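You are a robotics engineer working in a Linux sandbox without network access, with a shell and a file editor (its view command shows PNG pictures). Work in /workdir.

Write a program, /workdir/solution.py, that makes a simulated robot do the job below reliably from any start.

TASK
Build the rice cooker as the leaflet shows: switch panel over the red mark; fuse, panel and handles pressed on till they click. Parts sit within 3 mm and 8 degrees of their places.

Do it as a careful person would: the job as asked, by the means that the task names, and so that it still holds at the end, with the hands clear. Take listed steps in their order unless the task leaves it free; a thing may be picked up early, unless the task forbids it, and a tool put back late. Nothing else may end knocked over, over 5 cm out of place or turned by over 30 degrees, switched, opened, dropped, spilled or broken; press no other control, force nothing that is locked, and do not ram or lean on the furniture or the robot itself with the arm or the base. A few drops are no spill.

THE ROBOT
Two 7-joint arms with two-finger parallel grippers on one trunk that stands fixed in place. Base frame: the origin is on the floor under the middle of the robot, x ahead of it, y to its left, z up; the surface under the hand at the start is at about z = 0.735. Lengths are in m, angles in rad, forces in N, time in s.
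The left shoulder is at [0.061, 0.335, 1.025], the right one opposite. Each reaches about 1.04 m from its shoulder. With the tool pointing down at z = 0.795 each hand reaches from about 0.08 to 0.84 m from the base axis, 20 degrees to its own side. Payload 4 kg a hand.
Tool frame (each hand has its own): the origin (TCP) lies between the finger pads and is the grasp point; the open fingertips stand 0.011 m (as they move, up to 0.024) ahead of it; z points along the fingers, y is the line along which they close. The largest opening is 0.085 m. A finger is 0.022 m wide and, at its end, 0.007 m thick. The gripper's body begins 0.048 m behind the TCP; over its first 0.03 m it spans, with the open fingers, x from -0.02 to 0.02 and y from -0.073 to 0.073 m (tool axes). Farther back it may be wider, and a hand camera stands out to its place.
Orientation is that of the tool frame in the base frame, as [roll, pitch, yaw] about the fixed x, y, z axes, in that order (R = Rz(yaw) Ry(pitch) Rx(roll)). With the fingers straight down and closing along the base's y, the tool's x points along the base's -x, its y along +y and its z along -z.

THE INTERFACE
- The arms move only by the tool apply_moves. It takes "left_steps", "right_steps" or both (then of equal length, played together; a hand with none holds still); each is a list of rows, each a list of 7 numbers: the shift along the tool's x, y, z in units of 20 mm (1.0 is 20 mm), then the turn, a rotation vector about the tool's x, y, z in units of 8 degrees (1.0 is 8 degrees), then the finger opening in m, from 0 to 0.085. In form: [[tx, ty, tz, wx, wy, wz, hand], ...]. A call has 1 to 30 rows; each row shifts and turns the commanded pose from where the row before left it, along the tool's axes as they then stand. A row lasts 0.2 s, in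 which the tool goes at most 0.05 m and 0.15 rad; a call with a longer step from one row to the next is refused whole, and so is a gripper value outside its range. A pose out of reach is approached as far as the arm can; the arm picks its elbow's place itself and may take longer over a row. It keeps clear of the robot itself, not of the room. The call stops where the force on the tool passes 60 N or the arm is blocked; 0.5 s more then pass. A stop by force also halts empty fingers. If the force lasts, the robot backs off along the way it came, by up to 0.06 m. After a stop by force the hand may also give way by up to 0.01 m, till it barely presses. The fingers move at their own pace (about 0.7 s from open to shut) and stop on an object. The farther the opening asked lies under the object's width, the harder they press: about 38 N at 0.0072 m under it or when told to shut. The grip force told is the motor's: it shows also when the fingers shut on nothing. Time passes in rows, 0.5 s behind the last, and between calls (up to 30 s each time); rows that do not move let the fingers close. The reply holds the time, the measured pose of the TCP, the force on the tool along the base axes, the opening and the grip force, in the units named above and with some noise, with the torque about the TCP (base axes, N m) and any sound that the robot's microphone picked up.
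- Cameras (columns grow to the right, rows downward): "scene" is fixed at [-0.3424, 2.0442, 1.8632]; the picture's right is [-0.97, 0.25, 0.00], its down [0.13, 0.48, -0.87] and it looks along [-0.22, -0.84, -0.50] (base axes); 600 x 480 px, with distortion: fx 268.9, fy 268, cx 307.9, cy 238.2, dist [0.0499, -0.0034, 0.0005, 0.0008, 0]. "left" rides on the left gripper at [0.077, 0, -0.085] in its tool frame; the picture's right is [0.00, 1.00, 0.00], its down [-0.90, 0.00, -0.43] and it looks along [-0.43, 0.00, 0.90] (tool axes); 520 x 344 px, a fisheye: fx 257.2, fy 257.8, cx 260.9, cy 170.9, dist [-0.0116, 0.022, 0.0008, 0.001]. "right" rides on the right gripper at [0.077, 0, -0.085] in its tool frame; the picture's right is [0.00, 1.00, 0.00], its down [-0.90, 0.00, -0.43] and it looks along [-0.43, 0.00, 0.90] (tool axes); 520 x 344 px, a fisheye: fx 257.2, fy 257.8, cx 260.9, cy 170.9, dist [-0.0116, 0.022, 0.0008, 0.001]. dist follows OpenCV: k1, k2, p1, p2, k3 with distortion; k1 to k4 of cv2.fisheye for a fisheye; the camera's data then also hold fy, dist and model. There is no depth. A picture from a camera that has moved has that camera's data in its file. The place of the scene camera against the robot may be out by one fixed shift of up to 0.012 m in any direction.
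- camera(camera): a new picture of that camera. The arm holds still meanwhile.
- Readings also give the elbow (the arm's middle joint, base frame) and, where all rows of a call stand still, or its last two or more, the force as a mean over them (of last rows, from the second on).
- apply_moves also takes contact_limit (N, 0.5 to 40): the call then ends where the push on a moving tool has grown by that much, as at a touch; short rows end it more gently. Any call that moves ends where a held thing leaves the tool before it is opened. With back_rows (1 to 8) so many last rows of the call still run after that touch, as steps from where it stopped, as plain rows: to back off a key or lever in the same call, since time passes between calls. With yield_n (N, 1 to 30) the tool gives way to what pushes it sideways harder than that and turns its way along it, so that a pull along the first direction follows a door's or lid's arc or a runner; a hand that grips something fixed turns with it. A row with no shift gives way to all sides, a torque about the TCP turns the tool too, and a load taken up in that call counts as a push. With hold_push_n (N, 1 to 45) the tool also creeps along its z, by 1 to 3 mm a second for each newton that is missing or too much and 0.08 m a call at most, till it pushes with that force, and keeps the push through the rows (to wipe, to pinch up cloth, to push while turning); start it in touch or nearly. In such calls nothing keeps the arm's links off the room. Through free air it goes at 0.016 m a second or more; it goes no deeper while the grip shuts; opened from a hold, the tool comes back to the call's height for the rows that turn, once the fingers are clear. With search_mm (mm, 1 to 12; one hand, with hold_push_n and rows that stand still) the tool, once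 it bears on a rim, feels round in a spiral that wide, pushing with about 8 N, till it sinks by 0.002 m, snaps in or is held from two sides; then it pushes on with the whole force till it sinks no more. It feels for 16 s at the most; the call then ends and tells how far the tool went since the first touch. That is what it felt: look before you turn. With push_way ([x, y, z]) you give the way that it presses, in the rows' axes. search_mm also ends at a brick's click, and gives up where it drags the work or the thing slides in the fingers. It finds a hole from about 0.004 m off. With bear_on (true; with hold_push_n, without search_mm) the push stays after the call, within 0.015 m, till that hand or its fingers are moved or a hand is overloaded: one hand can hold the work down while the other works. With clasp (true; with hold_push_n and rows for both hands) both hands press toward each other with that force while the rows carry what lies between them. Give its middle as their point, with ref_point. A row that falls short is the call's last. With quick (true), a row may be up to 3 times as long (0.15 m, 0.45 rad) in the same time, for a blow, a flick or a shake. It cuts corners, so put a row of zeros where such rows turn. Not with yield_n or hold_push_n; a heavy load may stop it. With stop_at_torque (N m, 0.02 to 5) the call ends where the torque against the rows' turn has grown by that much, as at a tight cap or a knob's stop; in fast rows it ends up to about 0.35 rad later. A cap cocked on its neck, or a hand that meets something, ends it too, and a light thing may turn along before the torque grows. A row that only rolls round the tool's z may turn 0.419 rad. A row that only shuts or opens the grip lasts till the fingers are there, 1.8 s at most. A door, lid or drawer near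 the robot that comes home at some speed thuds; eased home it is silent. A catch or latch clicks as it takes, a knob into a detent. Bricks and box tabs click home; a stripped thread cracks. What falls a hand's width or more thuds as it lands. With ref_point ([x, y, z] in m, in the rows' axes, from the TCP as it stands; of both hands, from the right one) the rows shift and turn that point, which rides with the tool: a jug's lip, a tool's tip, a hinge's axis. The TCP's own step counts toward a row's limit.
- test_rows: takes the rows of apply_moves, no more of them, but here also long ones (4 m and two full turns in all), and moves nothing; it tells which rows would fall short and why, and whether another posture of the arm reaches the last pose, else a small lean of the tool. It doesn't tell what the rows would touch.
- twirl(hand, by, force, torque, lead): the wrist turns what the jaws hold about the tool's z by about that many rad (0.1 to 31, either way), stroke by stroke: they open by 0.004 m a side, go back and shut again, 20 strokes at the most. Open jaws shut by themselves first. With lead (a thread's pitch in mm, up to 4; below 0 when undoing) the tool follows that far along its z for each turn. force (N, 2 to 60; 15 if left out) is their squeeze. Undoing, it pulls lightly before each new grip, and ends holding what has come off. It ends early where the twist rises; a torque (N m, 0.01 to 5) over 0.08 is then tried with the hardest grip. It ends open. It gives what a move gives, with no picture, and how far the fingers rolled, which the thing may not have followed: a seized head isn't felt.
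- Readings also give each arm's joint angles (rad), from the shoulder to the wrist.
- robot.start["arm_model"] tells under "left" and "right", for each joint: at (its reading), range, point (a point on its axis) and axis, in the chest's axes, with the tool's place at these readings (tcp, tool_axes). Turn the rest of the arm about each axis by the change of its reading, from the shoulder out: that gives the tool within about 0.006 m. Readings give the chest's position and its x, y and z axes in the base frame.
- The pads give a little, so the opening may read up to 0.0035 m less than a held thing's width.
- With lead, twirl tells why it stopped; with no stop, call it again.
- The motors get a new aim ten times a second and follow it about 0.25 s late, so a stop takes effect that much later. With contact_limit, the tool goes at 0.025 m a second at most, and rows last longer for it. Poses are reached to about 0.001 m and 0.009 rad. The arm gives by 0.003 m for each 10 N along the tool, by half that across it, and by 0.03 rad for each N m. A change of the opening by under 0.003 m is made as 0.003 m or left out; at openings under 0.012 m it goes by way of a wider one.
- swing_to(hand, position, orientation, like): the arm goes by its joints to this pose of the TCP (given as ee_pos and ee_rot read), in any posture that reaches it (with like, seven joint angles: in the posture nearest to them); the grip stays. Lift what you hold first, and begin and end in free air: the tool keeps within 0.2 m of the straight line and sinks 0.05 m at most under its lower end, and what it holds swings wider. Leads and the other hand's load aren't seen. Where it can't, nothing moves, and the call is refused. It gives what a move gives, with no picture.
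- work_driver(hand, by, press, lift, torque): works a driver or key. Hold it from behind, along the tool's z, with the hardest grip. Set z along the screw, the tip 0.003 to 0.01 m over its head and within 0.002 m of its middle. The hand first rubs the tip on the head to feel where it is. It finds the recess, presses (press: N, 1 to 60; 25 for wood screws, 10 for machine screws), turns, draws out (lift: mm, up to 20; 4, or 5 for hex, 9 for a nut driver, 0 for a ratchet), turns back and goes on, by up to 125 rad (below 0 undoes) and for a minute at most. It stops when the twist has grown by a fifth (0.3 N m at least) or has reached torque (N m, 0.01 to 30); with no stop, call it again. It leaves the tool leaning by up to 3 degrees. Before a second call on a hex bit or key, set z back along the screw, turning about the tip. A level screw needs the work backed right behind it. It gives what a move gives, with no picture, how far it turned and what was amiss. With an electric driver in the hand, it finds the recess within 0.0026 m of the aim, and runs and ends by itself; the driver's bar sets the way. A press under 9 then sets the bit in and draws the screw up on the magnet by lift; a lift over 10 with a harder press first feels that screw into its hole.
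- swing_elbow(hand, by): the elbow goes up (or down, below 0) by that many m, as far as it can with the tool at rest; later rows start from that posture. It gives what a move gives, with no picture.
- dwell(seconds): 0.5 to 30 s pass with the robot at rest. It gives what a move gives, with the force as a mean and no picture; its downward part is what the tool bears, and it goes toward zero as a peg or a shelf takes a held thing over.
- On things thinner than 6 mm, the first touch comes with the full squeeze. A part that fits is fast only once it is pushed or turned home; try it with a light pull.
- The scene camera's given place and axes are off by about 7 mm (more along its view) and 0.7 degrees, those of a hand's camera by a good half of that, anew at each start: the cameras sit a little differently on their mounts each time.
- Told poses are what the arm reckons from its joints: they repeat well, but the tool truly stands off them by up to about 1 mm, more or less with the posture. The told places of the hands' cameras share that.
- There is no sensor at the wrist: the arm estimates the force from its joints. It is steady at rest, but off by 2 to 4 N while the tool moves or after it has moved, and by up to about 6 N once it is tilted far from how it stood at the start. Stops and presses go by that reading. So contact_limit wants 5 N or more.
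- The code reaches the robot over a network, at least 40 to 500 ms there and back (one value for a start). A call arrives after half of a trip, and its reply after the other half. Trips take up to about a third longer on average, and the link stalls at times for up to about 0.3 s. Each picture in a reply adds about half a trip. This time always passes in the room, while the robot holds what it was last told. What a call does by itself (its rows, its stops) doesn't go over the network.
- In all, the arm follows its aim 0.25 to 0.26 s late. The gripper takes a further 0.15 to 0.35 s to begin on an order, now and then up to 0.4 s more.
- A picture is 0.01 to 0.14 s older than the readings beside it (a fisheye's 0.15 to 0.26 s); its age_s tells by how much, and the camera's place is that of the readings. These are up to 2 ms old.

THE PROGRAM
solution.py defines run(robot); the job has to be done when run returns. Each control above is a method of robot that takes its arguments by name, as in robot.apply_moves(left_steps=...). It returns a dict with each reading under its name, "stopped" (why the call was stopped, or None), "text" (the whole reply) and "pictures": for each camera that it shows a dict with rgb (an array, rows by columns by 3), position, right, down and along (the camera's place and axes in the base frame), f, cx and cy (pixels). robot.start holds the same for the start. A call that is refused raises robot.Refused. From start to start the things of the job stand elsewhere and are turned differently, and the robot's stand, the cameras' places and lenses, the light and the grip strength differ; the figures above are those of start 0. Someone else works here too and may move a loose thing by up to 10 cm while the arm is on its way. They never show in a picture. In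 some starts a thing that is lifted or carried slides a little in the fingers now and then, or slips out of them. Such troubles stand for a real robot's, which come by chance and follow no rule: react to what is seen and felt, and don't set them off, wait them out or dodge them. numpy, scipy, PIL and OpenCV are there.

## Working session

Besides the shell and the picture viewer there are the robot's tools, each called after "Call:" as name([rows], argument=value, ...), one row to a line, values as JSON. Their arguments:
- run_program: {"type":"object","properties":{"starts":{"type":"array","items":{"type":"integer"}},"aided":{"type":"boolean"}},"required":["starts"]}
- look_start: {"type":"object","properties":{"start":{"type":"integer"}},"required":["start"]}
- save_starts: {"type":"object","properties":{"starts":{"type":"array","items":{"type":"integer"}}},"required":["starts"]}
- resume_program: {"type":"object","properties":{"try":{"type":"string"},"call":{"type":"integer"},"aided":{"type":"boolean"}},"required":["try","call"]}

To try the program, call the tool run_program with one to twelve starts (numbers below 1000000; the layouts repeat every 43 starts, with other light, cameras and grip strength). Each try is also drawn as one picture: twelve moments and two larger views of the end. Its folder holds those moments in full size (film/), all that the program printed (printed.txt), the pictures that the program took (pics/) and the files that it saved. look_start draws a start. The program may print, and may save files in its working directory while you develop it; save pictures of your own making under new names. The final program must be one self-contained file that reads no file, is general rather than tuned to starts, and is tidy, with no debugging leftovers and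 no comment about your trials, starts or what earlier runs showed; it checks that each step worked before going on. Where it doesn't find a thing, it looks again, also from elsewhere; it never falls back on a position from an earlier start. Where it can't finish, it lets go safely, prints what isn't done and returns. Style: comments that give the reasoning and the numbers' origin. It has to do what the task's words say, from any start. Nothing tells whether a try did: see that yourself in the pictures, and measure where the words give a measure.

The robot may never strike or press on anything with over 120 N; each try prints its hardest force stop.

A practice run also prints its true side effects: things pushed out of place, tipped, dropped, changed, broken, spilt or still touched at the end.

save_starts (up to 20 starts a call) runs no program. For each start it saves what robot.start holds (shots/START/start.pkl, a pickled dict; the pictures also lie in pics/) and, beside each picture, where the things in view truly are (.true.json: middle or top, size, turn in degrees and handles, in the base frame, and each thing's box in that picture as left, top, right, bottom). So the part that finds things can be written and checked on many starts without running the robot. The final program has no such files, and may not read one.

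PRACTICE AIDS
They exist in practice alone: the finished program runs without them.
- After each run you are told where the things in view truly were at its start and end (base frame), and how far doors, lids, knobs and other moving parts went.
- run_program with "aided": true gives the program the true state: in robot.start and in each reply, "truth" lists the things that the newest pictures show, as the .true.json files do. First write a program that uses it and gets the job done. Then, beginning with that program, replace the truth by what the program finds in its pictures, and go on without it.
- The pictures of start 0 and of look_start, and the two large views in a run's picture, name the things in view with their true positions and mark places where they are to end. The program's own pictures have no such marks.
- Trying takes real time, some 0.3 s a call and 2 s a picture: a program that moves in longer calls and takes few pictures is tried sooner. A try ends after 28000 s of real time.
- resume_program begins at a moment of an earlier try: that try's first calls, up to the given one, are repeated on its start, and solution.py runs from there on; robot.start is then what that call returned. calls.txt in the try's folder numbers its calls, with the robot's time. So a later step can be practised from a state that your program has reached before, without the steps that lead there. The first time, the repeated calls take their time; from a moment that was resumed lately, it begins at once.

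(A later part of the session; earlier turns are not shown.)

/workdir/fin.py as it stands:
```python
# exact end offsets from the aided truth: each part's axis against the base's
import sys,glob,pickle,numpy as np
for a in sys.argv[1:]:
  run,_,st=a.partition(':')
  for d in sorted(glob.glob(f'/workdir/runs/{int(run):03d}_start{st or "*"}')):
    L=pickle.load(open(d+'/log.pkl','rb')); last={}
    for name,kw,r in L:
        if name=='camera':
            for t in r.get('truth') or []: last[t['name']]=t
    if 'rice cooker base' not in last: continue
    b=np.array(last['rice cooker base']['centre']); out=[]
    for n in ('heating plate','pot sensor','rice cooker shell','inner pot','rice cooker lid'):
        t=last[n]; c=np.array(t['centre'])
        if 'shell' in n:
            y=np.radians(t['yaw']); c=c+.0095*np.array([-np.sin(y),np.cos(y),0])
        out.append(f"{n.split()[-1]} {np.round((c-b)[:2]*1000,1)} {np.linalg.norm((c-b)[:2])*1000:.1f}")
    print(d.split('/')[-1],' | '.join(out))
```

```bash
cd /workdir && python fin.py 50 | tail -40; grep "looking again" runs/050_*/dev.txt | cut -c1-200
```

```text
050_start307 plate [1. 0.] 1.0 | sensor [0. 0.] 0.0 | shell [1.5 0.2] 1.5 | pot [1. 0.] 1.0 | lid [1. 0.] 1.0
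050_start308 plate [1. 0.] 1.0 | sensor [1. 0.] 1.0 | shell [1.5 1.2] 1.9 | pot [0. 0.] 0.0 | lid [0. 1.] 1.0
050_start309 plate [-1.  0.] 1.0 | sensor [-1.  0.] 1.0 | shell [-0.6 -0.8] 1.0 | pot [ 0. -1.] 1.0 | lid [-1. -1.] 1.4
050_start310 plate [1. 0.] 1.0 | sensor [2. 1.] 2.2 | shell [0.5 0.2] 0.5 | pot [1. 1.] 1.4 | lid [1. 1.] 1.4
050_start311 plate [1. 0.] 1.0 | sensor [ 0. -1.] 1.0 | shell [ 1.5 -0.3] 1.5 | pot [1. 0.] 1.0 | lid [2. 0.] 2.0
050_start312 plate [1. 0.] 1.0 | sensor [1. 1.] 1.4 | shell [1.4 0. ] 1.4 | pot [2. 0.] 2.0 | lid [2. 0.] 2.0
050_start313 plate [ 0. -1.] 1.0 | sensor [1. 0.] 1.0 | shell [-1.  -1.5] 1.8 | pot [ 0. -1.] 1.0 | lid [-1. -1.] 1.4
050_start314 plate [1. 0.] 1.0 | sensor [ 1. -1.] 1.4 | shell [1.5 0. ] 1.5 | pot [1. 0.] 1.0 | lid [1. 0.] 1.0
050_start315 plate [1. 1.] 1.4 | sensor [1. 1.] 1.4 | shell [0.5 0.3] 0.6 | pot [0. 1.] 1.0 | lid [-1.  0.] 1.0
050_start316 plate [0. 1.] 1.0 | sensor [0. 1.] 1.0 | shell [0.5 1.2] 1.3 | pot [1. 1.] 1.4 | lid [1. 1.] 1.4
050_start317 plate [1. 0.] 1.0 | sensor [1. 0.] 1.0 | shell [1.  0.9] 1.3 | pot [1. 0.] 1.0 | lid [1. 0.] 1.0
050_start318 plate [0. 0.] 0.0 | sensor [ 1. -1.] 1.4 | shell [-0.5 -1. ] 1.1 | pot [ 0. -1.] 1.0 | lid [0. 0.] 0.0
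runs/050_start307/dev.txt:the switch panel is not where it was; looking again
runs/050_start311/dev.txt:the pot sensor is not where it was; looking again
runs/050_start312/dev.txt:the ceramic post is not where it was; looking again
runs/050_start313/dev.txt:the fingers did not close on the side handle; looking again
runs/050_start315/dev.txt:the switch panel has slipped out of the fingers; looking again
runs/050_start316/dev.txt:the heating plate has slipped out of the fingers; looking again
runs/050_start316/dev.txt:the right hand was stopped in row 1 (right hand): the held thing left the tool; the commanded pose is now the measured one; looking again
runs/050_start318/dev.txt:the ceramic post is not where it was; looking again
```

Call:
run_program(starts=[319,320,321,322,323,324,325,326,327,328,329,330], aided=true)

```text
start 319: the program ran to its end; ended at 1279 s after 737 calls; force stops 0; side effects: none; picture: runs/051_start319/film.png
truly, at the start (base frame, m): rice cooker base middle [0.605, -0.125, 0.748], turned -88.0 degrees; ceramic post middle [0.413, -0.096, 0.746], turned 7.0 degrees; ceramic post middle [0.717, -0.147, 0.746], turned 165.0 degrees; ceramic post middle [0.629, 0.016, 0.746], turned 65.0 degrees; switch arm middle [0.356, -0.239, 0.739], turned -116.0 degrees; sensor spring middle [0.415, 0.001, 0.741], turned -160.0 degrees; heating plate middle [0.314, 0.062, 0.745], turned -93.0 degrees; pot sensor middle [0.705, 0.012, 0.743], turned 78.0 degrees; rice cooker shell middle [0.685, 0.152, 0.785], turned -85.0 degrees; inner pot middle [0.715, -0.36, 0.78], turned -90.0 degrees; rice cooker lid middle [0.513, -0.373, 0.756], turned -99.0 degrees; thermal fuse middle [0.721, -0.035, 0.741], turned 78.0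 degrees; switch panel middle [0.538, 0.015, 0.743], turned 82.0 degrees; side handle middle [0.481, -0.137, 0.744], turned 14.0 degrees; side handle middle [0.451, -0.195, 0.744], turned -100.0 degrees; steel thumb nut middle [0.535, 0.313, 0.741], turned -90.0 degrees
truly, at the end (base frame, m): rice cooker base middle [0.606, -0.125, 0.748], turned -87.0 degrees; rice cooker shell middle [0.598, -0.125, 0.801], turned -87.0 degrees; inner pot middle [0.608, -0.124, 0.818], turned -87.0 degrees; rice cooker lid middle [0.607, -0.125, 0.877], turned -97.0 degrees; switch panel middle [0.516, -0.129, 0.787], turned -87.0 degrees; side handle middle [0.603, -0.03, 0.83], turned 92.0 degrees; side handle middle [0.612, -0.219, 0.83], turned -88.0 degrees; motor end bell middle [0.525, 0.393, 0.754], turned 0.0 degrees; motor stator middle [0.525, 0.478, 0.753], turned 0.0 degrees; front fan guard middle [0.7, 0.371, 0.754], turned 0.0 degrees; motor rotor middle [0.755, 0.508, 0.8], turned -90.0 degrees; guard cap middle [0.755, 0.581, 0.742], turned -90.0 degrees
end 737 1278 left 0

start 320: the program ran to its end; ended at 1331 s after 774 calls; force stops 0; side effects: none; picture: runs/051_start320/film.png
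truly, at the start (base frame, m): rice cooker base middle [0.693, -0.102, 0.748], turned -174.0 degrees; ceramic post middle [0.392, -0.198, 0.746], turned 97.0 degrees; ceramic post middle [0.458, -0.192, 0.746], turned 125.0 degrees; ceramic post middle [0.385, -0.107, 0.746], turned -118.0 degrees; switch arm middle [0.571, -0.324, 0.739], turned 98.0 degrees; sensor spring middle [0.57, -0.149, 0.741], turned 157.0 degrees; heating plate middle [0.453, 0.184, 0.745], turned 63.0 degrees; pot sensor middle [0.526, -0.054, 0.743], turned 17.0 degrees; rice cooker shell middle [0.695, 0.127, 0.785], turned -91.0 degrees; inner pot middle [0.708, -0.358, 0.78], turned -88.0 degrees; rice cooker lid middle [0.435, -0.397, 0.756], turned 92.0 degrees; thermal fuse middle [0.66, -0.239, 0.741], turned 31.0 degrees; switch panel middle [0.54, -0.226, 0.743], turned 44.0 degrees; side handle middle [0.486, 0.062, 0.744], turned 150.0 degrees; side handle middle [0.467, -0.085, 0.744], turned -178.0 degrees; steel thumb nut middle [0.48, 0.313, 0.741], turned -90.0 degrees
truly, at the end (base frame, m): rice cooker base middle [0.693, -0.102, 0.748], turned -174.0 degrees; heating plate middle [0.693, -0.102, 0.764], turned 66.0 degrees; rice cooker shell middle [0.692, -0.093, 0.801], turned -175.0 degrees; inner pot middle [0.693, -0.103, 0.818], turned -83.0 degrees; rice cooker lid middle [0.693, -0.103, 0.877], turned -158.0 degrees; switch panel middle [0.685, -0.011, 0.787], turned -174.0 degrees; side handle middle [0.599, -0.111, 0.83], turned -175.0 degrees; motor end bell middle [0.525, 0.393, 0.754], turned 0.0 degrees; motor stator middle [0.525, 0.478, 0.753], turned 0.0 degrees; front fan guard middle [0.7, 0.371, 0.754], turned 0.0 degrees; motor rotor middle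 [0.755, 0.508, 0.8], turned -90.0 degrees; guard cap middle [0.755, 0.581, 0.742], turned -90.0 degrees
end 774 1331 left 0

start 321: the program ran to its end; ended at 1781 s after 811 calls; force stops 0; side effects: none; picture: runs/051_start321/film.png
truly, at the start (base frame, m): rice cooker base middle [0.643, -0.086, 0.748], turned 82.0 degrees; ceramic post middle [0.524, -0.109, 0.746], turned -85.0 degrees; ceramic post middle [0.769, 0.007, 0.746], turned -171.0 degrees; ceramic post middle [0.633, -0.253, 0.746], turned -45.0 degrees; switch arm middle [0.494, -0.211, 0.739], turned 162.0 degrees; sensor spring middle [0.454, -0.049, 0.741], turned -53.0 degrees; heating plate middle [0.406, 0.179, 0.745], turned 52.0 degrees; pot sensor middle [0.355, -0.172, 0.743], turned 84.0 degrees; rice cooker shell middle [0.667, 0.163, 0.785], turned -88.0 degrees; inner pot middle [0.707, -0.374, 0.78], turned 90.0 degrees; rice cooker lid middle [0.504, -0.371, 0.756], turned -83.0 degrees; thermal fuse middle [0.774, -0.048, 0.741], turned -70.0 degrees; switch panel middle [0.558, -0.228, 0.743], turned 2.0 degrees; side handle middle [0.37, 0.026, 0.744], turned -81.0 degrees; side handle middle [0.467, -0.137, 0.744], turned 72.0 degrees; steel thumb nut middle [0.48, 0.313, 0.741], turned -90.0 degrees
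truly, at the end (base frame, m): rice cooker base middle [0.658, -0.02, 0.748], turned 39.0 degrees; heating plate middle [0.658, -0.019, 0.764], turned 39.0 degrees; pot sensor middle [0.658, -0.02, 0.771], turned 87.0 degrees; rice cooker shell middle [0.663, -0.027, 0.801], turned 38.0 degrees; inner pot middle [0.707, -0.374, 0.78], turned 90.0 degrees; rice cooker lid middle [0.504, -0.371, 0.756], turned -83.0 degrees; switch panel middle [0.758, -0.121, 0.743], turned 9.0 degrees; side handle middle [0.583, -0.078, 0.83], turned -142.0 degrees; side handle middle [0.733, 0.038, 0.83], turned -142.0 degrees; motor end bell middle [0.525, 0.393, 0.754], turned 0.0 degrees; motor stator middle [0.525, 0.478, 0.753], turned 0.0 degrees; steel thumb nut middle [0.48, 0.313, 0.741], turned -90.0 degrees; spacer sleeve middle [0.48, 0.543, 0.741], turned -90.0 degrees; steel thumb nut middle [0.535, 0.313, 0.741], turned -90.0 degrees; front fan guard middle [0.7, 0.371, 0.754], turned 0.0 degrees; motor rotor middle [0.755, 0.508, 0.8], turned -90.0 degrees
end 811 1781 left 3

start 322: the program ran to its end; ended at 1415 s after 794 calls; force stops 0; side effects: none; picture: runs/051_start322/film.png
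truly, at the start (base frame, m): rice cooker base middle [0.714, -0.155, 0.748], turned -90.0 degrees; ceramic post middle [0.673, -0.045, 0.746], turned 158.0 degrees; ceramic post middle [0.447, -0.11, 0.746], turned -65.0 degrees; ceramic post middle [0.588, -0.081, 0.746], turned -162.0 degrees; switch arm middle [0.427, 0.01, 0.739], turned 54.0 degrees; sensor spring middle [0.535, -0.109, 0.741], turned 159.0 degrees; heating plate middle [0.628, 0.088, 0.745], turned -92.0 degrees; pot sensor middle [0.476, -0.183, 0.743], turned -51.0 degrees; rice cooker shell middle [0.801, 0.08, 0.785], turned -90.0 degrees; inner pot middle [0.798, -0.432, 0.78], turned 89.0 degrees; rice cooker lid middle [0.5, -0.418, 0.756], turned 76.0 degrees; switch panel middle [0.665, -0.346, 0.743], turned -54.0 degrees; side handle middle [0.572, -0.164, 0.744], turned 102.0 degrees; side handle middle [0.586, -0.234, 0.744], turned 86.0 degrees; steel thumb nut middle [0.58, 0.263, 0.741], turned -90.0 degrees; steel thumb nut middle [0.635, 0.263, 0.741], turned -90.0 degrees
truly, at the end (base frame, m): rice cooker base middle [0.715, -0.155, 0.748], turned -90.0 degrees; switch arm middle [0.688, -0.155, 0.747], turned -90.0 degrees; heating plate middle [0.716, -0.155, 0.764], turned -89.0 degrees; pot sensor middle [0.716, -0.155, 0.771], turned -54.0 degrees; rice cooker shell middle [0.707, -0.155, 0.801], turned -90.0 degrees; rice cooker lid middle [0.717, -0.154, 0.877], turned 42.0 degrees; switch panel middle [0.625, -0.154, 0.787], turned -90.0 degrees; side handle middle [0.717, -0.06, 0.83], turned 91.0 degrees; side handle middle [0.716, -0.249, 0.83], turned 89.0 degrees; motor end bell middle [0.625, 0.343, 0.754], turned 0.0 degrees; motor stator middle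 [0.625, 0.428, 0.753], turned 0.0 degrees; steel thumb nut middle [0.58, 0.263, 0.741], turned -90.0 degrees; spacer sleeve middle [0.58, 0.493, 0.741], turned -90.0 degrees; steel thumb nut middle [0.635, 0.263, 0.741], turned -90.0 degrees; front fan guard middle [0.8, 0.321, 0.754], turned 0.0 degrees; motor rotor middle [0.855, 0.458, 0.8], turned -90.0 degrees
end 794 1415 left 0

start 323: the program ran to its end; ended at 1454 s after 711 calls; force stops 0; side effects: none; picture: runs/051_start323/film.png
truly, at the start (base frame, m): rice cooker base middle [0.614, -0.105, 0.748], turned -90.0 degrees; ceramic post middle [0.524, -0.24, 0.746], turned -171.0 degrees; ceramic post middle [0.531, 0.028, 0.746], turned -94.0 degrees; ceramic post middle [0.358, -0.207, 0.746], turned 34.0 degrees; switch arm middle [0.442, -0.227, 0.739], turned 167.0 degrees; sensor spring middle [0.717, 0.002, 0.741], turned 175.0 degrees; heating plate middle [0.501, 0.163, 0.745], turned 80.0 degrees; pot sensor middle [0.736, -0.127, 0.743], turned -4.0 degrees; rice cooker shell middle [0.684, 0.138, 0.785], turned -88.0 degrees; inner pot middle [0.715, -0.36, 0.78], turned -90.0 degrees; rice cooker lid middle [0.498, -0.398, 0.756], turned -154.0 degrees; thermal fuse middle [0.472, -0.09, 0.741], turned -67.0 degrees; switch panel middle [0.731, -0.246, 0.743], turned 156.0 degrees; side handle middle [0.409, -0.125, 0.744], turned 143.0 degrees; side handle middle [0.591, -0.237, 0.744], turned -53.0 degrees; steel thumb nut middle [0.48, 0.313, 0.741], turned -90.0 degrees
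truly, at the end (base frame, m): rice cooker base middle [0.616, -0.105, 0.748], turned -90.0 degrees; heating plate middle [0.617, -0.104, 0.764], turned 30.0 degrees; rice cooker shell middle [0.608, -0.104, 0.801], turned -90.0 degrees; inner pot middle [0.617, -0.104, 0.818], turned -90.0 degrees; rice cooker lid middle [0.617, -0.104, 0.877], turned -153.0 degrees; switch panel middle [0.525, -0.104, 0.787], turned -90.0 degrees; motor end bell middle [0.525, 0.393, 0.754], turned 0.0 degrees; motor stator middle [0.525, 0.478, 0.753], turned 0.0 degrees; steel thumb nut middle [0.535, 0.313, 0.741], turned -90.0 degrees; front fan guard middle [0.7, 0.371, 0.754], turned 0.0 degrees; motor rotor middle [0.755, 0.508, 0.8], turned -90.0 degrees; guard cap middle [0.755, 0.581, 0.742], turned -90.0 degrees
end 711 1454 left 0

start 324: the program ran to its end; ended at 1436 s after 772 calls; force stops 0; side effects: none; picture: runs/051_start324/film.png
truly, at the start (base frame, m): rice cooker base middle [0.624, -0.093, 0.748], turned -97.0 degrees; ceramic post middle [0.353, -0.13, 0.746], turned 110.0 degrees; ceramic post middle [0.479, -0.009, 0.746], turned -45.0 degrees; ceramic post middle [0.507, -0.229, 0.746], turned -159.0 degrees; switch arm middle [0.436, -0.089, 0.739], turned 39.0 degrees; sensor spring middle [0.746, -0.074, 0.741], turned -125.0 degrees; heating plate middle [0.473, 0.097, 0.745], turned -8.0 degrees; pot sensor middle [0.647, -0.237, 0.743], turned -59.0 degrees; rice cooker shell middle [0.691, 0.132, 0.785], turned -85.0 degrees; inner pot middle [0.709, -0.377, 0.78], turned -92.0 degrees; rice cooker lid middle [0.504, -0.358, 0.756], turned -87.0 degrees; thermal fuse middle [0.599, -0.244, 0.741], turned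 -7.0 degrees; switch panel middle [0.721, -0.24, 0.743], turned 9.0 degrees; side handle middle [0.36, -0.178, 0.744], turned -57.0 degrees; side handle middle [0.419, -0.234, 0.744], turned 93.0 degrees; steel thumb nut middle [0.48, 0.313, 0.741], turned -90.0 degrees
truly, at the end (base frame, m): rice cooker base middle [0.625, -0.093, 0.748], turned -97.0 degrees; rice cooker shell middle [0.617, -0.092, 0.801], turned -97.0 degrees; inner pot middle [0.626, -0.092, 0.818], turned -98.0 degrees; rice cooker lid middle [0.626, -0.093, 0.877], turned -93.0 degrees; switch panel middle [0.535, -0.082, 0.787], turned -96.0 degrees; side handle middle [0.637, 0.001, 0.83], turned -96.0 degrees; side handle middle [0.615, -0.186, 0.83], turned 83.0 degrees; motor end bell middle [0.525, 0.393, 0.754], turned 0.0 degrees; motor stator middle [0.525, 0.478, 0.753], turned 0.0 degrees; front fan guard middle [0.7, 0.371, 0.754], turned 0.0 degrees; motor rotor middle [0.755, 0.508, 0.8], turned -90.0 degrees; guard cap middle [0.755, 0.581, 0.742], turned -90.0 degrees
end 772 1436 left 0

start 325: the program ran to its end; ended at 1498 s after 749 calls; force stops 0; side effects: none; picture: runs/051_start325/film.png
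truly, at the start (base frame, m): rice cooker base middle [0.657, -0.113, 0.748], turned -88.0 degrees; ceramic post middle [0.532, -0.039, 0.746], turned -34.0 degrees; ceramic post middle [0.532, 0.034, 0.746], turned 165.0 degrees; ceramic post middle [0.475, -0.237, 0.746], turned 106.0 degrees; switch arm middle [0.35, -0.065, 0.739], turned 7.0 degrees; sensor spring middle [0.745, -0.223, 0.741], turned -69.0 degrees; heating plate middle [0.451, 0.162, 0.745], turned -154.0 degrees; pot sensor middle [0.7, -0.233, 0.743], turned 159.0 degrees; rice cooker shell middle [0.688, 0.137, 0.785], turned -93.0 degrees; inner pot middle [0.715, -0.36, 0.78], turned -90.0 degrees; rice cooker lid middle [0.474, -0.392, 0.756], turned -139.0 degrees; thermal fuse middle [0.456, -0.194, 0.741], turned 8.0 degrees; switch panel middle [0.519, -0.116, 0.743], turned -33.0 degrees; side handle middle [0.441, -0.078, 0.744], turned 99.0 degrees; side handle middle [0.444, 0.0, 0.744], turned -58.0 degrees; steel thumb nut middle [0.48, 0.313, 0.741], turned -90.0 degrees
truly, at the end (base frame, m): rice cooker base middle [0.658, -0.112, 0.748], turned -88.0 degrees; heating plate middle [0.659, -0.112, 0.764], turned 152.0 degrees; rice cooker shell middle [0.65, -0.113, 0.801], turned -87.0 degrees; inner pot middle [0.659, -0.112, 0.818], turned -87.0 degrees; rice cooker lid middle [0.659, -0.112, 0.877], turned -135.0 degrees; switch panel middle [0.568, -0.117, 0.787], turned -88.0 degrees; side handle middle [0.664, -0.207, 0.83], turned 92.0 degrees; side handle middle [0.655, -0.018, 0.83], turned -87.0 degrees; motor end bell middle [0.525, 0.393, 0.754], turned 0.0 degrees; motor stator middle [0.525, 0.478, 0.753], turned 0.0 degrees; steel thumb nut middle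 [0.535, 0.313, 0.741], turned -90.0 degrees; front fan guard middle [0.7, 0.371, 0.754], turned 0.0 degrees; motor rotor middle [0.755, 0.508, 0.8], turned -90.0 degrees; guard cap middle [0.755, 0.581, 0.742], turned -90.0 degrees
end 749 1498 left 0

start 326: the program ran to its end; ended at 1134 s after 652 calls; force stops 0; side effects: none; picture: runs/051_start326/film.png
truly, at the start (base frame, m): rice cooker base middle [0.614, -0.105, 0.748], turned -90.0 degrees; ceramic post middle [0.494, -0.023, 0.746], turned 35.0 degrees; ceramic post middle [0.494, -0.222, 0.746], turned -125.0 degrees; switch arm middle [0.439, -0.167, 0.739], turned 24.0 degrees; sensor spring middle [0.666, 0.015, 0.741], turned -10.0 degrees; heating plate middle [0.441, 0.164, 0.745], turned 147.0 degrees; pot sensor middle [0.629, -0.23, 0.743], turned -164.0 degrees; rice cooker shell middle [0.681, 0.152, 0.785], turned -95.0 degrees; inner pot middle [0.657, -0.342, 0.78], turned 1.0 degrees; rice cooker lid middle [0.424, -0.36, 0.756], turned -9.0 degrees; thermal fuse middle [0.734, -0.103, 0.741], turned 13.0 degrees; switch panel middle [0.357, -0.088, 0.743], turned -178.0 degrees; side handle middle [0.535, 0.024, 0.744], turned 169.0 degrees; side handle middle [0.438, -0.037, 0.744], turned 152.0 degrees; steel thumb nut middle [0.48, 0.313, 0.741], turned -90.0 degrees; steel thumb nut middle [0.535, 0.313, 0.741], turned -90.0 degrees
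truly, at the end (base frame, m): rice cooker base middle [0.615, -0.105, 0.748], turned -90.0 degrees; switch arm middle [0.586, -0.105, 0.747], turned -89.0 degrees; heating plate middle [0.616, -0.105, 0.764], turned 151.0 degrees; pot sensor middle [0.616, -0.105, 0.771], turned -161.0 degrees; rice cooker shell middle [0.606, -0.105, 0.801], turned -90.0 degrees; inner pot middle [0.616, -0.105, 0.818], turned 1.0 degrees; rice cooker lid middle [0.616, -0.104, 0.877], turned -2.0 degrees; switch panel middle [0.524, -0.104, 0.787], turned -89.0 degrees; side handle middle [0.616, -0.199, 0.83], turned 90.0 degrees; side handle middle [0.616, -0.01, 0.83], turned 91.0 degrees; motor end bell middle [0.525, 0.393, 0.754], turned 0.0 degrees; motor stator middle [0.525, 0.478, 0.753], turned 0.0 degrees; front fan guard middle [0.7, 0.371, 0.754], turned 0.0 degrees; motor rotor middle [0.755, 0.508, 0.8], turned -90.0 degrees; guard cap middle [0.755, 0.581, 0.742], turned -90.0 degrees
end 652 1134 left 0

start 327: the program ran to its end; ended at 1470 s after 775 calls; force stops 0; side effects: none; picture: runs/051_start327/film.png
truly, at the start (base frame, m): rice cooker base middle [0.614, -0.105, 0.748], turned -90.0 degrees; ceramic post middle [0.742, -0.106, 0.746], turned -14.0 degrees; ceramic post middle [0.511, 0.264, 0.746], turned -133.0 degrees; ceramic post middle [0.504, -0.025, 0.746], turned 83.0 degrees; switch arm middle [0.427, -0.134, 0.739], turned -4.0 degrees; sensor spring middle [0.484, -0.2, 0.741], turned 93.0 degrees; heating plate middle [0.521, 0.117, 0.745], turned -177.0 degrees; pot sensor middle [0.689, -0.251, 0.743], turned 89.0 degrees; rice cooker shell middle [0.701, 0.13, 0.785], turned -90.0 degrees;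 inner pot middle [0.71, -0.357, 0.78], turned -92.0 degrees; rice cooker lid middle [0.53, -0.373, 0.756], turned -90.0 degrees; thermal fuse middle [0.742, -0.069, 0.741], turned 163.0 degrees; switch panel middle [0.343, -0.135, 0.743], turned -149.0 degrees; side handle middle [0.373, 0.03, 0.744], turned -155.0 degrees; side handle middle [0.637, -0.23, 0.744], turned -173.0 degrees; steel thumb nut middle [0.535, 0.313, 0.741], turned -90.0 degrees
truly, at the end (base frame, m): rice cooker base middle [0.616, -0.105, 0.748], turned -90.0 degrees; switch arm middle [0.588, -0.105, 0.747], turned -90.0 degrees; heating plate middle [0.616, -0.105, 0.764], turned 150.0 degrees; pot sensor middle [0.617, -0.105, 0.771], turned 88.0 degrees; rice cooker shell middle [0.606, -0.106, 0.801], turned -91.0 degrees; inner pot middle [0.616, -0.107, 0.818], turned -92.0 degrees; rice cooker lid middle [0.616, -0.105, 0.877], turned -91.0 degrees; switch panel middle [0.524, -0.104, 0.787], turned -91.0 degrees; side handle middle [0.617, -0.011, 0.83], turned -91.0 degrees; side handle middle [0.614, -0.2, 0.83], turned -92.0 degrees; motor end bell middle [0.525, 0.393, 0.754], turned 0.0 degrees; motor stator middle [0.525, 0.478, 0.753], turned 0.0 degrees; front fan guard middle [0.7, 0.371, 0.754], turned 0.0 degrees; motor rotor middle [0.755, 0.508, 0.8], turned -90.0 degrees; guard cap middle [0.755, 0.581, 0.742], turned -90.0 degrees
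end 775 1470 left 0

start 328: the program ran to its end; ended at 1566 s after 814 calls; force stops 0; side effects: none; picture: runs/051_start328/film.png
truly, at the start (base frame, m): rice cooker base middle [0.632, -0.083, 0.748], turned 178.0 degrees; ceramic post middle [0.352, 0.07, 0.746], turned 29.0 degrees; ceramic post middle [0.496, 0.002, 0.746], turned 131.0 degrees; ceramic post middle [0.495, -0.15, 0.746], turned -149.0 degrees; switch arm middle [0.363, -0.137, 0.739], turned 166.0 degrees; sensor spring middle [0.716, -0.222, 0.741], turned -17.0 degrees; heating plate middle [0.438, 0.217, 0.745], turned -4.0 degrees; pot sensor middle [0.52, -0.298, 0.743], turned -19.0 degrees; rice cooker shell middle [0.678, 0.161, 0.785], turned -85.0 degrees; inner pot middle [0.706, -0.337, 0.78], turned -96.0 degrees; rice cooker lid middle [0.355, -0.352, 0.756], turned -15.0 degrees; thermal fuse middle [0.419, -0.21, 0.741], turned 32.0 degrees; switch panel middle [0.546, -0.232, 0.743], turned 2.0 degrees; side handle middle [0.458, -0.095, 0.744], turned 15.0 degrees; side handle middle [0.55, -0.357, 0.744], turned -129.0 degrees; steel thumb nut middle [0.48, 0.313, 0.741], turned -90.0 degrees
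truly, at the end (base frame, m): rice cooker base middle [0.633, -0.083, 0.748], turned 178.0 degrees; heating plate middle [0.633, -0.084, 0.764], turned -62.0 degrees; rice cooker shell middle [0.632, -0.075, 0.801], turned 178.0 degrees; inner pot middle [0.633, -0.085, 0.818], turned -98.0 degrees; rice cooker lid middle [0.631, -0.085, 0.877], turned -32.0 degrees; switch panel middle [0.635, 0.007, 0.787], turned 179.0 degrees; side handle middle [0.537, -0.082, 0.83], turned -1.0 degrees; motor end bell middle [0.525, 0.393, 0.754], turned 0.0 degrees; motor stator middle [0.525, 0.478, 0.753], turned 0.0 degrees; front fan guard middle [0.7, 0.371, 0.754], turned 0.0 degrees; motor rotor middle [0.755, 0.508, 0.8], turned -90.0 degrees; guard cap middle [0.755, 0.581, 0.742], turned -90.0 degrees
end 814 1566 left 0

start 329: the program ran to its end; ended at 1404 s after 812 calls; force stops 0; side effects: none; picture: runs/051_start329/film.png
truly, at the start (base frame, m): rice cooker base middle [0.606, -0.121, 0.748], turned -90.0 degrees; ceramic post middle [0.525, 0.066, 0.746], turned 121.0 degrees; ceramic post middle [0.519, 0.024, 0.746], turned 53.0 degrees; ceramic post middle [0.381, -0.17, 0.746], turned -124.0 degrees; switch arm middle [0.739, -0.17, 0.739], turned 162.0 degrees; sensor spring middle [0.61, -0.003, 0.741], turned 96.0 degrees; heating plate middle [0.404, 0.209, 0.745], turned 69.0 degrees; pot sensor middle [0.759, -0.26, 0.743], turned 166.0 degrees; rice cooker shell middle [0.691, 0.131, 0.785], turned -91.0 degrees; inner pot middle [0.622, -0.353, 0.78], turned -98.0 degrees; rice cooker lid middle [0.333, -0.279, 0.756], turned 4.0 degrees; thermal fuse middle [0.513, 0.122, 0.741], turned -9.0 degrees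; switch panel middle [0.818, -0.385, 0.743], turned -29.0 degrees; side handle middle [0.399, 0.021, 0.744], turned -155.0 degrees; side handle middle [0.476, -0.147, 0.744], turned -174.0 degrees; steel thumb nut middle [0.535, 0.313, 0.741], turned -90.0 degrees
truly, at the end (base frame, m): rice cooker base middle [0.607, -0.121, 0.748], turned -90.0 degrees; heating plate middle [0.608, -0.12, 0.764], turned 29.0 degrees; pot sensor middle [0.608, -0.12, 0.771], turned 164.0 degrees; rice cooker shell middle [0.597, -0.121, 0.801], turned -91.0 degrees; inner pot middle [0.607, -0.121, 0.818], turned -98.0 degrees; rice cooker lid middle [0.607, -0.121, 0.877], turned -27.0 degrees; switch panel middle [0.515, -0.12, 0.787], turned -90.0 degrees; side handle middle [0.608, -0.026, 0.83], turned -90.0 degrees; side handle middle [0.605, -0.215, 0.83], turned -91.0 degrees; motor end bell middle [0.525, 0.393, 0.754], turned 0.0 degrees; motor stator middle [0.525, 0.478, 0.753], turned 0.0 degrees; steel thumb nut middle [0.48, 0.313, 0.741], turned -90.0 degrees; steel thumb nut middle [0.535, 0.313, 0.741], turned -90.0 degrees; front fan guard middle [0.7, 0.371, 0.754], turned 0.0 degrees; motor rotor middle [0.755, 0.508, 0.8], turned -90.0 degrees; guard cap middle [0.755, 0.581, 0.742], turned -90.0 degrees
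end 812 1404 left 0

start 330: the program ran to its end; ended at 1672 s after 756 calls; force stops 0; side effects: none; picture: runs/051_start330/film.png
truly, at the start (base frame, m): rice cooker base middle [0.618, -0.103, 0.748], turned -2.0 degrees; ceramic post middle [0.428, -0.089, 0.746], turned 98.0 degrees; ceramic post middle [0.436, -0.124, 0.746], turned -29.0 degrees; ceramic post middle [0.433, -0.234, 0.746], turned 165.0 degrees; switch arm middle [0.476, -0.183, 0.739], turned 0.0 degrees; sensor spring middle [0.547, 0.057, 0.741], turned -51.0 degrees; heating plate middle [0.448, 0.167, 0.745], turned -165.0 degrees; pot sensor middle [0.498, 0.057, 0.743], turned -78.0 degrees; rice cooker shell middle [0.701, 0.13, 0.785], turned -90.0 degrees; inner pot middle [0.7, -0.381, 0.78], turned -90.0 degrees; rice cooker lid middle [0.486, -0.385, 0.756], turned -134.0 degrees; thermal fuse middle [0.738, -0.014, 0.741], turned 27.0 degrees; switch panel middle [0.363, -0.123, 0.743], turned -82.0 degrees; side handle middle [0.482, -0.056, 0.744], turned -36.0 degrees; side handle middle [0.66, -0.23, 0.744], turned -97.0 degrees; steel thumb nut middle [0.48, 0.313, 0.741], turned -90.0 degrees
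truly, at the end (base frame, m): rice cooker base middle [0.618, -0.102, 0.748], turned -2.0 degrees; rice cooker shell middle [0.617, -0.111, 0.801], turned -2.0 degrees; inner pot middle [0.618, -0.102, 0.818], turned -91.0 degrees; rice cooker lid middle [0.618, -0.102, 0.877], turned -136.0 degrees; switch panel middle [0.614, -0.193, 0.787], turned -2.0 degrees; side handle middle [0.523, -0.098, 0.83], turned -2.0 degrees; motor end bell middle [0.525, 0.393, 0.754], turned 0.0 degrees; motor stator middle [0.525, 0.478, 0.753], turned 0.0 degrees; front fan guard middle [0.7, 0.371, 0.754], turned 0.0 degrees; motor rotor middle [0.755, 0.508, 0.8], turned -90.0 degrees; guard cap middle [0.755, 0.581, 0.742], turned -90.0 degrees
end 756 1672 left 0
```

```bash
cd /workdir; grep -v "^  *check\|^ *still" runs/051_start321/dev.txt | cut -c1-220 | tail -120
```

```text
  [481] host shell 0.80/283 d[-0.3 -1.1  0. ] r[0.  0.  0.2] | t-e [-0.3  0.9  0. ] tilt 0
  [481] host plate 0.98/176 d[-0.4 -0.1  0. ] r[ 0.   0.  -0.1] | t-e [-0.3 -0.7 -0.2] tilt 0
  centre shell [1.  0.1] [0.9 1.2] [1.  0.7]
[481] t=1067 side handle SEAT right w46 [370.  27. 743.] h-81 l0 -> [582. -79. 821.] h-142 l0
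  [486] host shell 0.86/147 d[0.3 1.3 0. ] r[ 0.   0.  -0.2] | t-e [-0.6 -0.4  0. ] tilt 0
  [493] loose handle 1.00/84 d[-0.3  0.3  0. ] r[0.  0.  0.3] | t-e [ 0.5 -0.9  0.5] tilt 0
  [498] load handle 0.90/84 d[ 0. -0. -0.] r[ 0. -0.  0.] | t-e [-0.7  0.5 -0.3] tilt 0
  [503] load handle 0.88/84 d[0. 0. 0.] r[ 0.  -0.  -0.1] | t-e [-0.3 -0.3  0.1] tilt 0
  [503] host shell 0.74/114 d[ 0.1 -0.5  0. ] r[ 0.   0.  -0.1] | t-e [-0.7  0.1  0. ] tilt 0
  lower 2.0 False
  push 14 False
  push 18 False
    [509] apply_moves  {'heard': 'snap'}
  push 22 True
  [518] host shell 0.76/320 d[1.2 0.6 0. ] r[ 0.   0.  -0.4] | t-e [-0.8 -0.4  0. ] tilt 0
  [518] host plate 0.91/180 d[0.4 0.5 0. ] r[ 0.   0.  -0.1] | t-e [ 0.2 -0.3 -0.2] tilt 0
  [523] host shell 0.88/311 d[-0.5 -1.   0. ] r[0.  0.  0.1] | t-e [-0.4  0.5  0. ] tilt 0
  [523] host plate 0.99/173 d[-0.1 -0.4  0. ] r[0.  0.  0.1] | t-e [ 0.4  0.2 -0.2] tilt 0
  centre shell [-0.3  0.3] [0.1 0.9] [-0.1  0.6]
  push clear right [ 519. -227.  762.] [ 577. -227.  762.] [ 0. -0.  0.]
no grip could bring the switch panel to its seat; looking again
  [552] still shell 0.82/1577 d[0.5 0.6 0. ] r[ 0.   0.  -0.1] | t-e [-0.8 -0.   0. ] tilt 0
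  search switch panel [(0.95, 613, -229, 743, 90)]
  found switch panel 0.95 [ 613. -229.  743.] [0. 1. 0.]
  [558] host shell 0.86/337 d[-0.1  0.4  0. ] r[0.  0.  0.1] | t-e [-0.7 -0.4  0. ] tilt 0
  [558] host plate 0.96/181 d[-0.3 -0.3  0. ] r[ 0.  0. -0.] | t-e [ 0.2 -0.1 -0.2] tilt 0
  [563] host shell 0.78/311 d[-0.8 -1.1  0. ] r[0. 0. 0.] | t-e [0.1 0.7 0. ] tilt 0
  [563] host plate 0.99/180 d[-0.4 -0.4  0. ] r[0.  0.  0.1] | t-e [ 0.7  0.3 -0.2] tilt 0
  centre shell [-0.1  0.1] [0.3 0.8] [0.1 0.5]
  [570] loose panel 0.86/63 d[-0.3 -0.7  0. ] r[ 0.  -0.  -0.1] | t-e [0.5 0.6 0. ] tilt 90
    mark [0. 0. 0.] [-0. -0. -1.] 8.6 0.02
    mark [0. 0. 1.] [-0. -0. -1.] 8.6 0.02
  faces False z agree 1.0 y agree -1.0
  [577] loose panel 0.99/117 d[-0.   0.9  0. ] r[-0.  -0.   0.4] | t-e [ 0.5 -0.4  0. ] tilt 90
    mark [0. 0. 0.] [-0. -1. -0.] 5.4 0.03
    mark [0. 0. 0.] [-0. -0. -1.] 7.1 0.63
    mark [1. 0. 0.] [-0. -0. -1.] 8.6 0.03
    mark [0. 1. 0.] [-0. -1. -0.] 7.1 0.01
    mark [0. 1. 0.] [-0. -0. -1.] 8.6 0.03
    mark [0. 0. 1.] [-0. -0. -1.] 7.1 0.63
  faces True z agree 1.0 y agree 1.0
  push clear right [ 574. -229.  762.] [ 632. -229.  762.] [ 0. -0.  0.]
no grip could bring the switch panel to its seat; looking again
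  [607] still shell 0.86/1269 d[1.  0.5 0. ] r[ 0.   0.  -0.2] | t-e [-0.8  0.2  0. ] tilt 0
  search switch panel [(0.92, 668, -230, 743, 90), (0.41, 652, -230, 758, 90), (0.35, 652, -225, 763, 0), (0.3, 676, -230, 758, 90)]
  found switch panel 0.92 [ 668. -230.  743.] [0. 1. 0.]
  [613] host shell 0.82/351 d[-0.4  0.6  0. ] r[0.  0.  0.2] | t-e [-0.5 -0.4  0. ] tilt 0
  [613] host plate 0.94/171 d[-0.8  0.1  0. ] r[0.  0.  0.1] | t-e [ 0.4 -0.2 -0.2] tilt 0
  [618] host shell 0.87/311 d[-0.1 -0.9  0. ] r[ 0.  0. -0.] | t-e [-0.4  0.5  0. ] tilt 0
  [618] host plate 0.98/180 d[ 0.2 -0.3  0. ] r[0.  0.  0.2] | t-e [ 0.2  0.1 -0.2] tilt 0
  centre shell [-0.1  0.3] [0.2 0.9] [0.  0.6]
  [624] loose panel 1.00/94 d[-0.3 -0.5  0. ] r[-0.  -0.  -0.2] | t-e [-0.3 -0.3  0. ] tilt 90
    mark [0. 0. 0.] [-0. -0. -1.] 5.8 0.07
    mark [1. 0. 0.] [-0. -1. -0.] 10.6 0.24
    mark [0. 0. 1.] [-0. -1. -0.] 8.1 0.17
    mark [0. 0. 1.] [-0. -0. -1.] 5.8 0.07
  faces True z agree 1.0 y agree 1.0
  push clear right [ 629. -231.  762.] [ 687. -231.  762.] [ 0. -0.  0.]
no grip could bring the switch panel to its seat; looking again
  [653] still shell 0.71/1583 d[0.2 0.6 0. ] r[0.  0.  0.1] | t-e [-0.7 -0.1  0. ] tilt 0
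  search switch panel [(0.8, 722, -230, 743, 90), (0.24, 706, -244, 763, 0), (0.18, 732, -239, 758, 90), (0.15, 731, -245, 763, 0)]
  found switch panel 0.80 [ 722. -230.  743.] [0. 1. 0.]
  [659] host shell 0.85/353 d[-0.2  0.2  0. ] r[ 0.   0.  -0.1] | t-e [-0.4 -0.3  0. ] tilt 0
  [659] host plate 0.94/169 d[-0.4 -0.5  0. ] r[ 0.   0.  -0.2] | t-e [ 0.4 -0.  -0.2] tilt 0
  [664] host shell 0.82/326 d[-0.7 -0.9  0. ] r[0. 0. 0.] | t-e [0.2 0.6 0. ] tilt 0
  [664] host plate 1.00/168 d[-0.5 -0.3  0. ] r[ 0.  0. -0.] | t-e [ 0.9  0.2 -0.2] tilt 0
  centre shell [-0.   0.2] [0.2 0.8] [0.1 0.5]
  [670] loose panel 1.00/117 d[-1.3 -0.3  0. ] r[-0. -0. -0.] | t-e [ 1.4 -0.4  0. ] tilt 90
    mark [1. 0. 0.] [-0. -1. -0.] 6.6 0.01
    mark [0. 0. 1.] [-0. -1. -0.] 5.5 0.01
  faces False z agree -1.0 y agree 1.0
  [679] loose panel 0.99/94 d[0.8 0.4 0. ] r[-0.  -0.   0.1] | t-e [ 0.5 -0.8  0. ] tilt 90
    mark [1. 0. 0.] [-0. -1. -0.] 6.6 0.01
    mark [1. 0. 0.] [-0. -1. -0.] 7.2 0.04
    mark [1. 0. 0.] [-0. -0. -1.] 4.8 0.45
    mark [0. 1. 0.] [-0. -0. -1.] 4.8 0.45
    mark [0. 0. 1.] [-0. -1. -0.] 5.5 0.01
    mark [0. 0. 1.] [-0. -1. -0.] 8.8 0.02
  faces True z agree 1.0 y agree 1.0
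  push clear right [ 683. -230.  762.] [ 741. -230.  762.] [ 0. -0.  0.]
no grip could bring the switch panel to its seat; looking again
  [709] still shell 0.84/1315 d[0.9 0.7 0. ] r[ 0.   0.  -0.1] | t-e [-0.7 -0.1  0. ] tilt 0
  search switch panel [(0.92, 777, -231, 743, 90), (0.31, 777, -259, 763, 0), (0.26, 769, -211, 758, 90), (0.26, 760, -211, 763, 0)]
  found switch panel 0.92 [ 777. -231.  743.] [0. 1. 0.]
  [715] host shell 0.86/356 d[-0.1  0.3  0. ] r[0.  0.  0.2] | t-e [-0.6 -0.4  0. ] tilt 0
  [715] host plate 0.96/168 d[-0.1 -0.4  0. ] r[0.  0.  0.1] | t-e [ 0.1 -0.1 -0.2] tilt 0
  [720] host shell 0.84/338 d[-0.6 -0.9  0. ] r[ 0.  0. -0.] | t-e [0.  0.5 0. ] tilt 0
  [720] host plate 1.00/164 d[-0.7 -0.3  0. ] r[0.  0.  0.1] | t-e [ 0.7  0.2 -0.2] tilt 0
  centre shell [0.2 0.2] [0.1 0.8] [0.1 0.5]
  [727] loose panel 0.99/94 d[-0.3 -1.1  0. ] r[ 0.  -0.   0.2] | t-e [0.5 0.1 0. ] tilt 90
    mark [0. 0. 0.] [-0. -0. -1.] 5.7 0.04
    mark [1. 0. 0.] [-0. -1. -0.] 10.6 0.21
    mark [0. 0. 1.] [-0. -1. -0.] 8.2 0.14
    mark [0. 0. 1.] [-0. -0. -1.] 5.7 0.04
  faces True z agree 1.0 y agree 1.0
  push clear right [ 780. -274.  764.] [ 760. -158.  764.] [-11. -11.   0.]
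no grip could bring the switch panel to its seat; looking again
  [755] still shell 0.85/1597 d[0.5 0.7 0. ] r[ 0.   0.  -0.1] | t-e [-0.5 -0.2  0. ] tilt 0
  search switch panel [(0.96, 758, -121, 743, 90), (0.43, 745, -123, 758, 90), (0.39, 770, -118, 758, 90), (0.25, 763, -126, 763, 0)]
  found switch panel 0.96 [ 758. -121.  743.] [0. 1. 0.]
  [761] host shell 0.86/359 d[0.3 0.2 0. ] r[0.  0.  0.1] | t-e [-0.8 -0.4  0. ] tilt 0
  [761] host plate 0.93/166 d[ 0.3 -0.3  0. ] r[ 0.  0. -0.] | t-e [-0.  -0.2 -0.2] tilt 0
  [766] host shell 0.83/350 d[-0.7 -0.9  0. ] r[ 0.   0.  -0.1] | t-e [-0.1  0.6  0. ] tilt 0
  [766] host plate 1.00/165 d[-0.5 -0.3  0. ] r[ 0.  0. -0.] | t-e [ 0.5  0.2 -0.2] tilt 0
  centre shell [0.1 0.3] [0.2 0.9] [0.1 0.6]
  [776] loose panel 0.85/117 d[0.1 0.4 0. ] r[-0.  0. -0.] | t-e [ 0.3 -0.7  0. ] tilt 90
    mark [0. 0. 0.] [-0. -0. -1.] 3.9 0.44
    mark [1. 0. 0.] [-0. -1. -0.] 7.0 0.05
    mark [0. 0. 1.] [-0. -1. -0.] 5.9 0.0
    mark [0. 0. 1.] [-0. -0. -1.] 3.9 0.44
  faces True z agree 1.0 y agree 1.0
no grip could bring the switch panel to its seat; looking again
  [799] still shell 0.83/1388 d[0.5 0.2 0. ] r[ 0.  0. -0.] | t-e [-0.5  0.4  0. ] tilt 0
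  [805] host shell 0.86/360 d[0.4 0.8 0. ] r[0.  0.  0.1] | t-e [-1.  -0.4  0. ] tilt 0
  [805] host plate 0.95/165 d[0.4 0.2 0. ] r[0.  0.  0.1] | t-e [-0.3 -0.2 -0.2] tilt 0
  [810] host shell 0.85/359 d[-0.9 -1.   0. ] r[ 0.   0.  -0.1] | t-e [-0.1  0.6  0. ] tilt 0
  [810] host plate 0.99/164 d[-0.9 -0.5  0. ] r[0. 0. 0.] | t-e [ 0.6  0.3 -0.2] tilt 0
  centre shell [0.1 0.3] [0.1 0.8] [0.1 0.5]
no grip could bring the switch panel to its seat; looking again
Not mounted: switch panel, inner pot, lid
```

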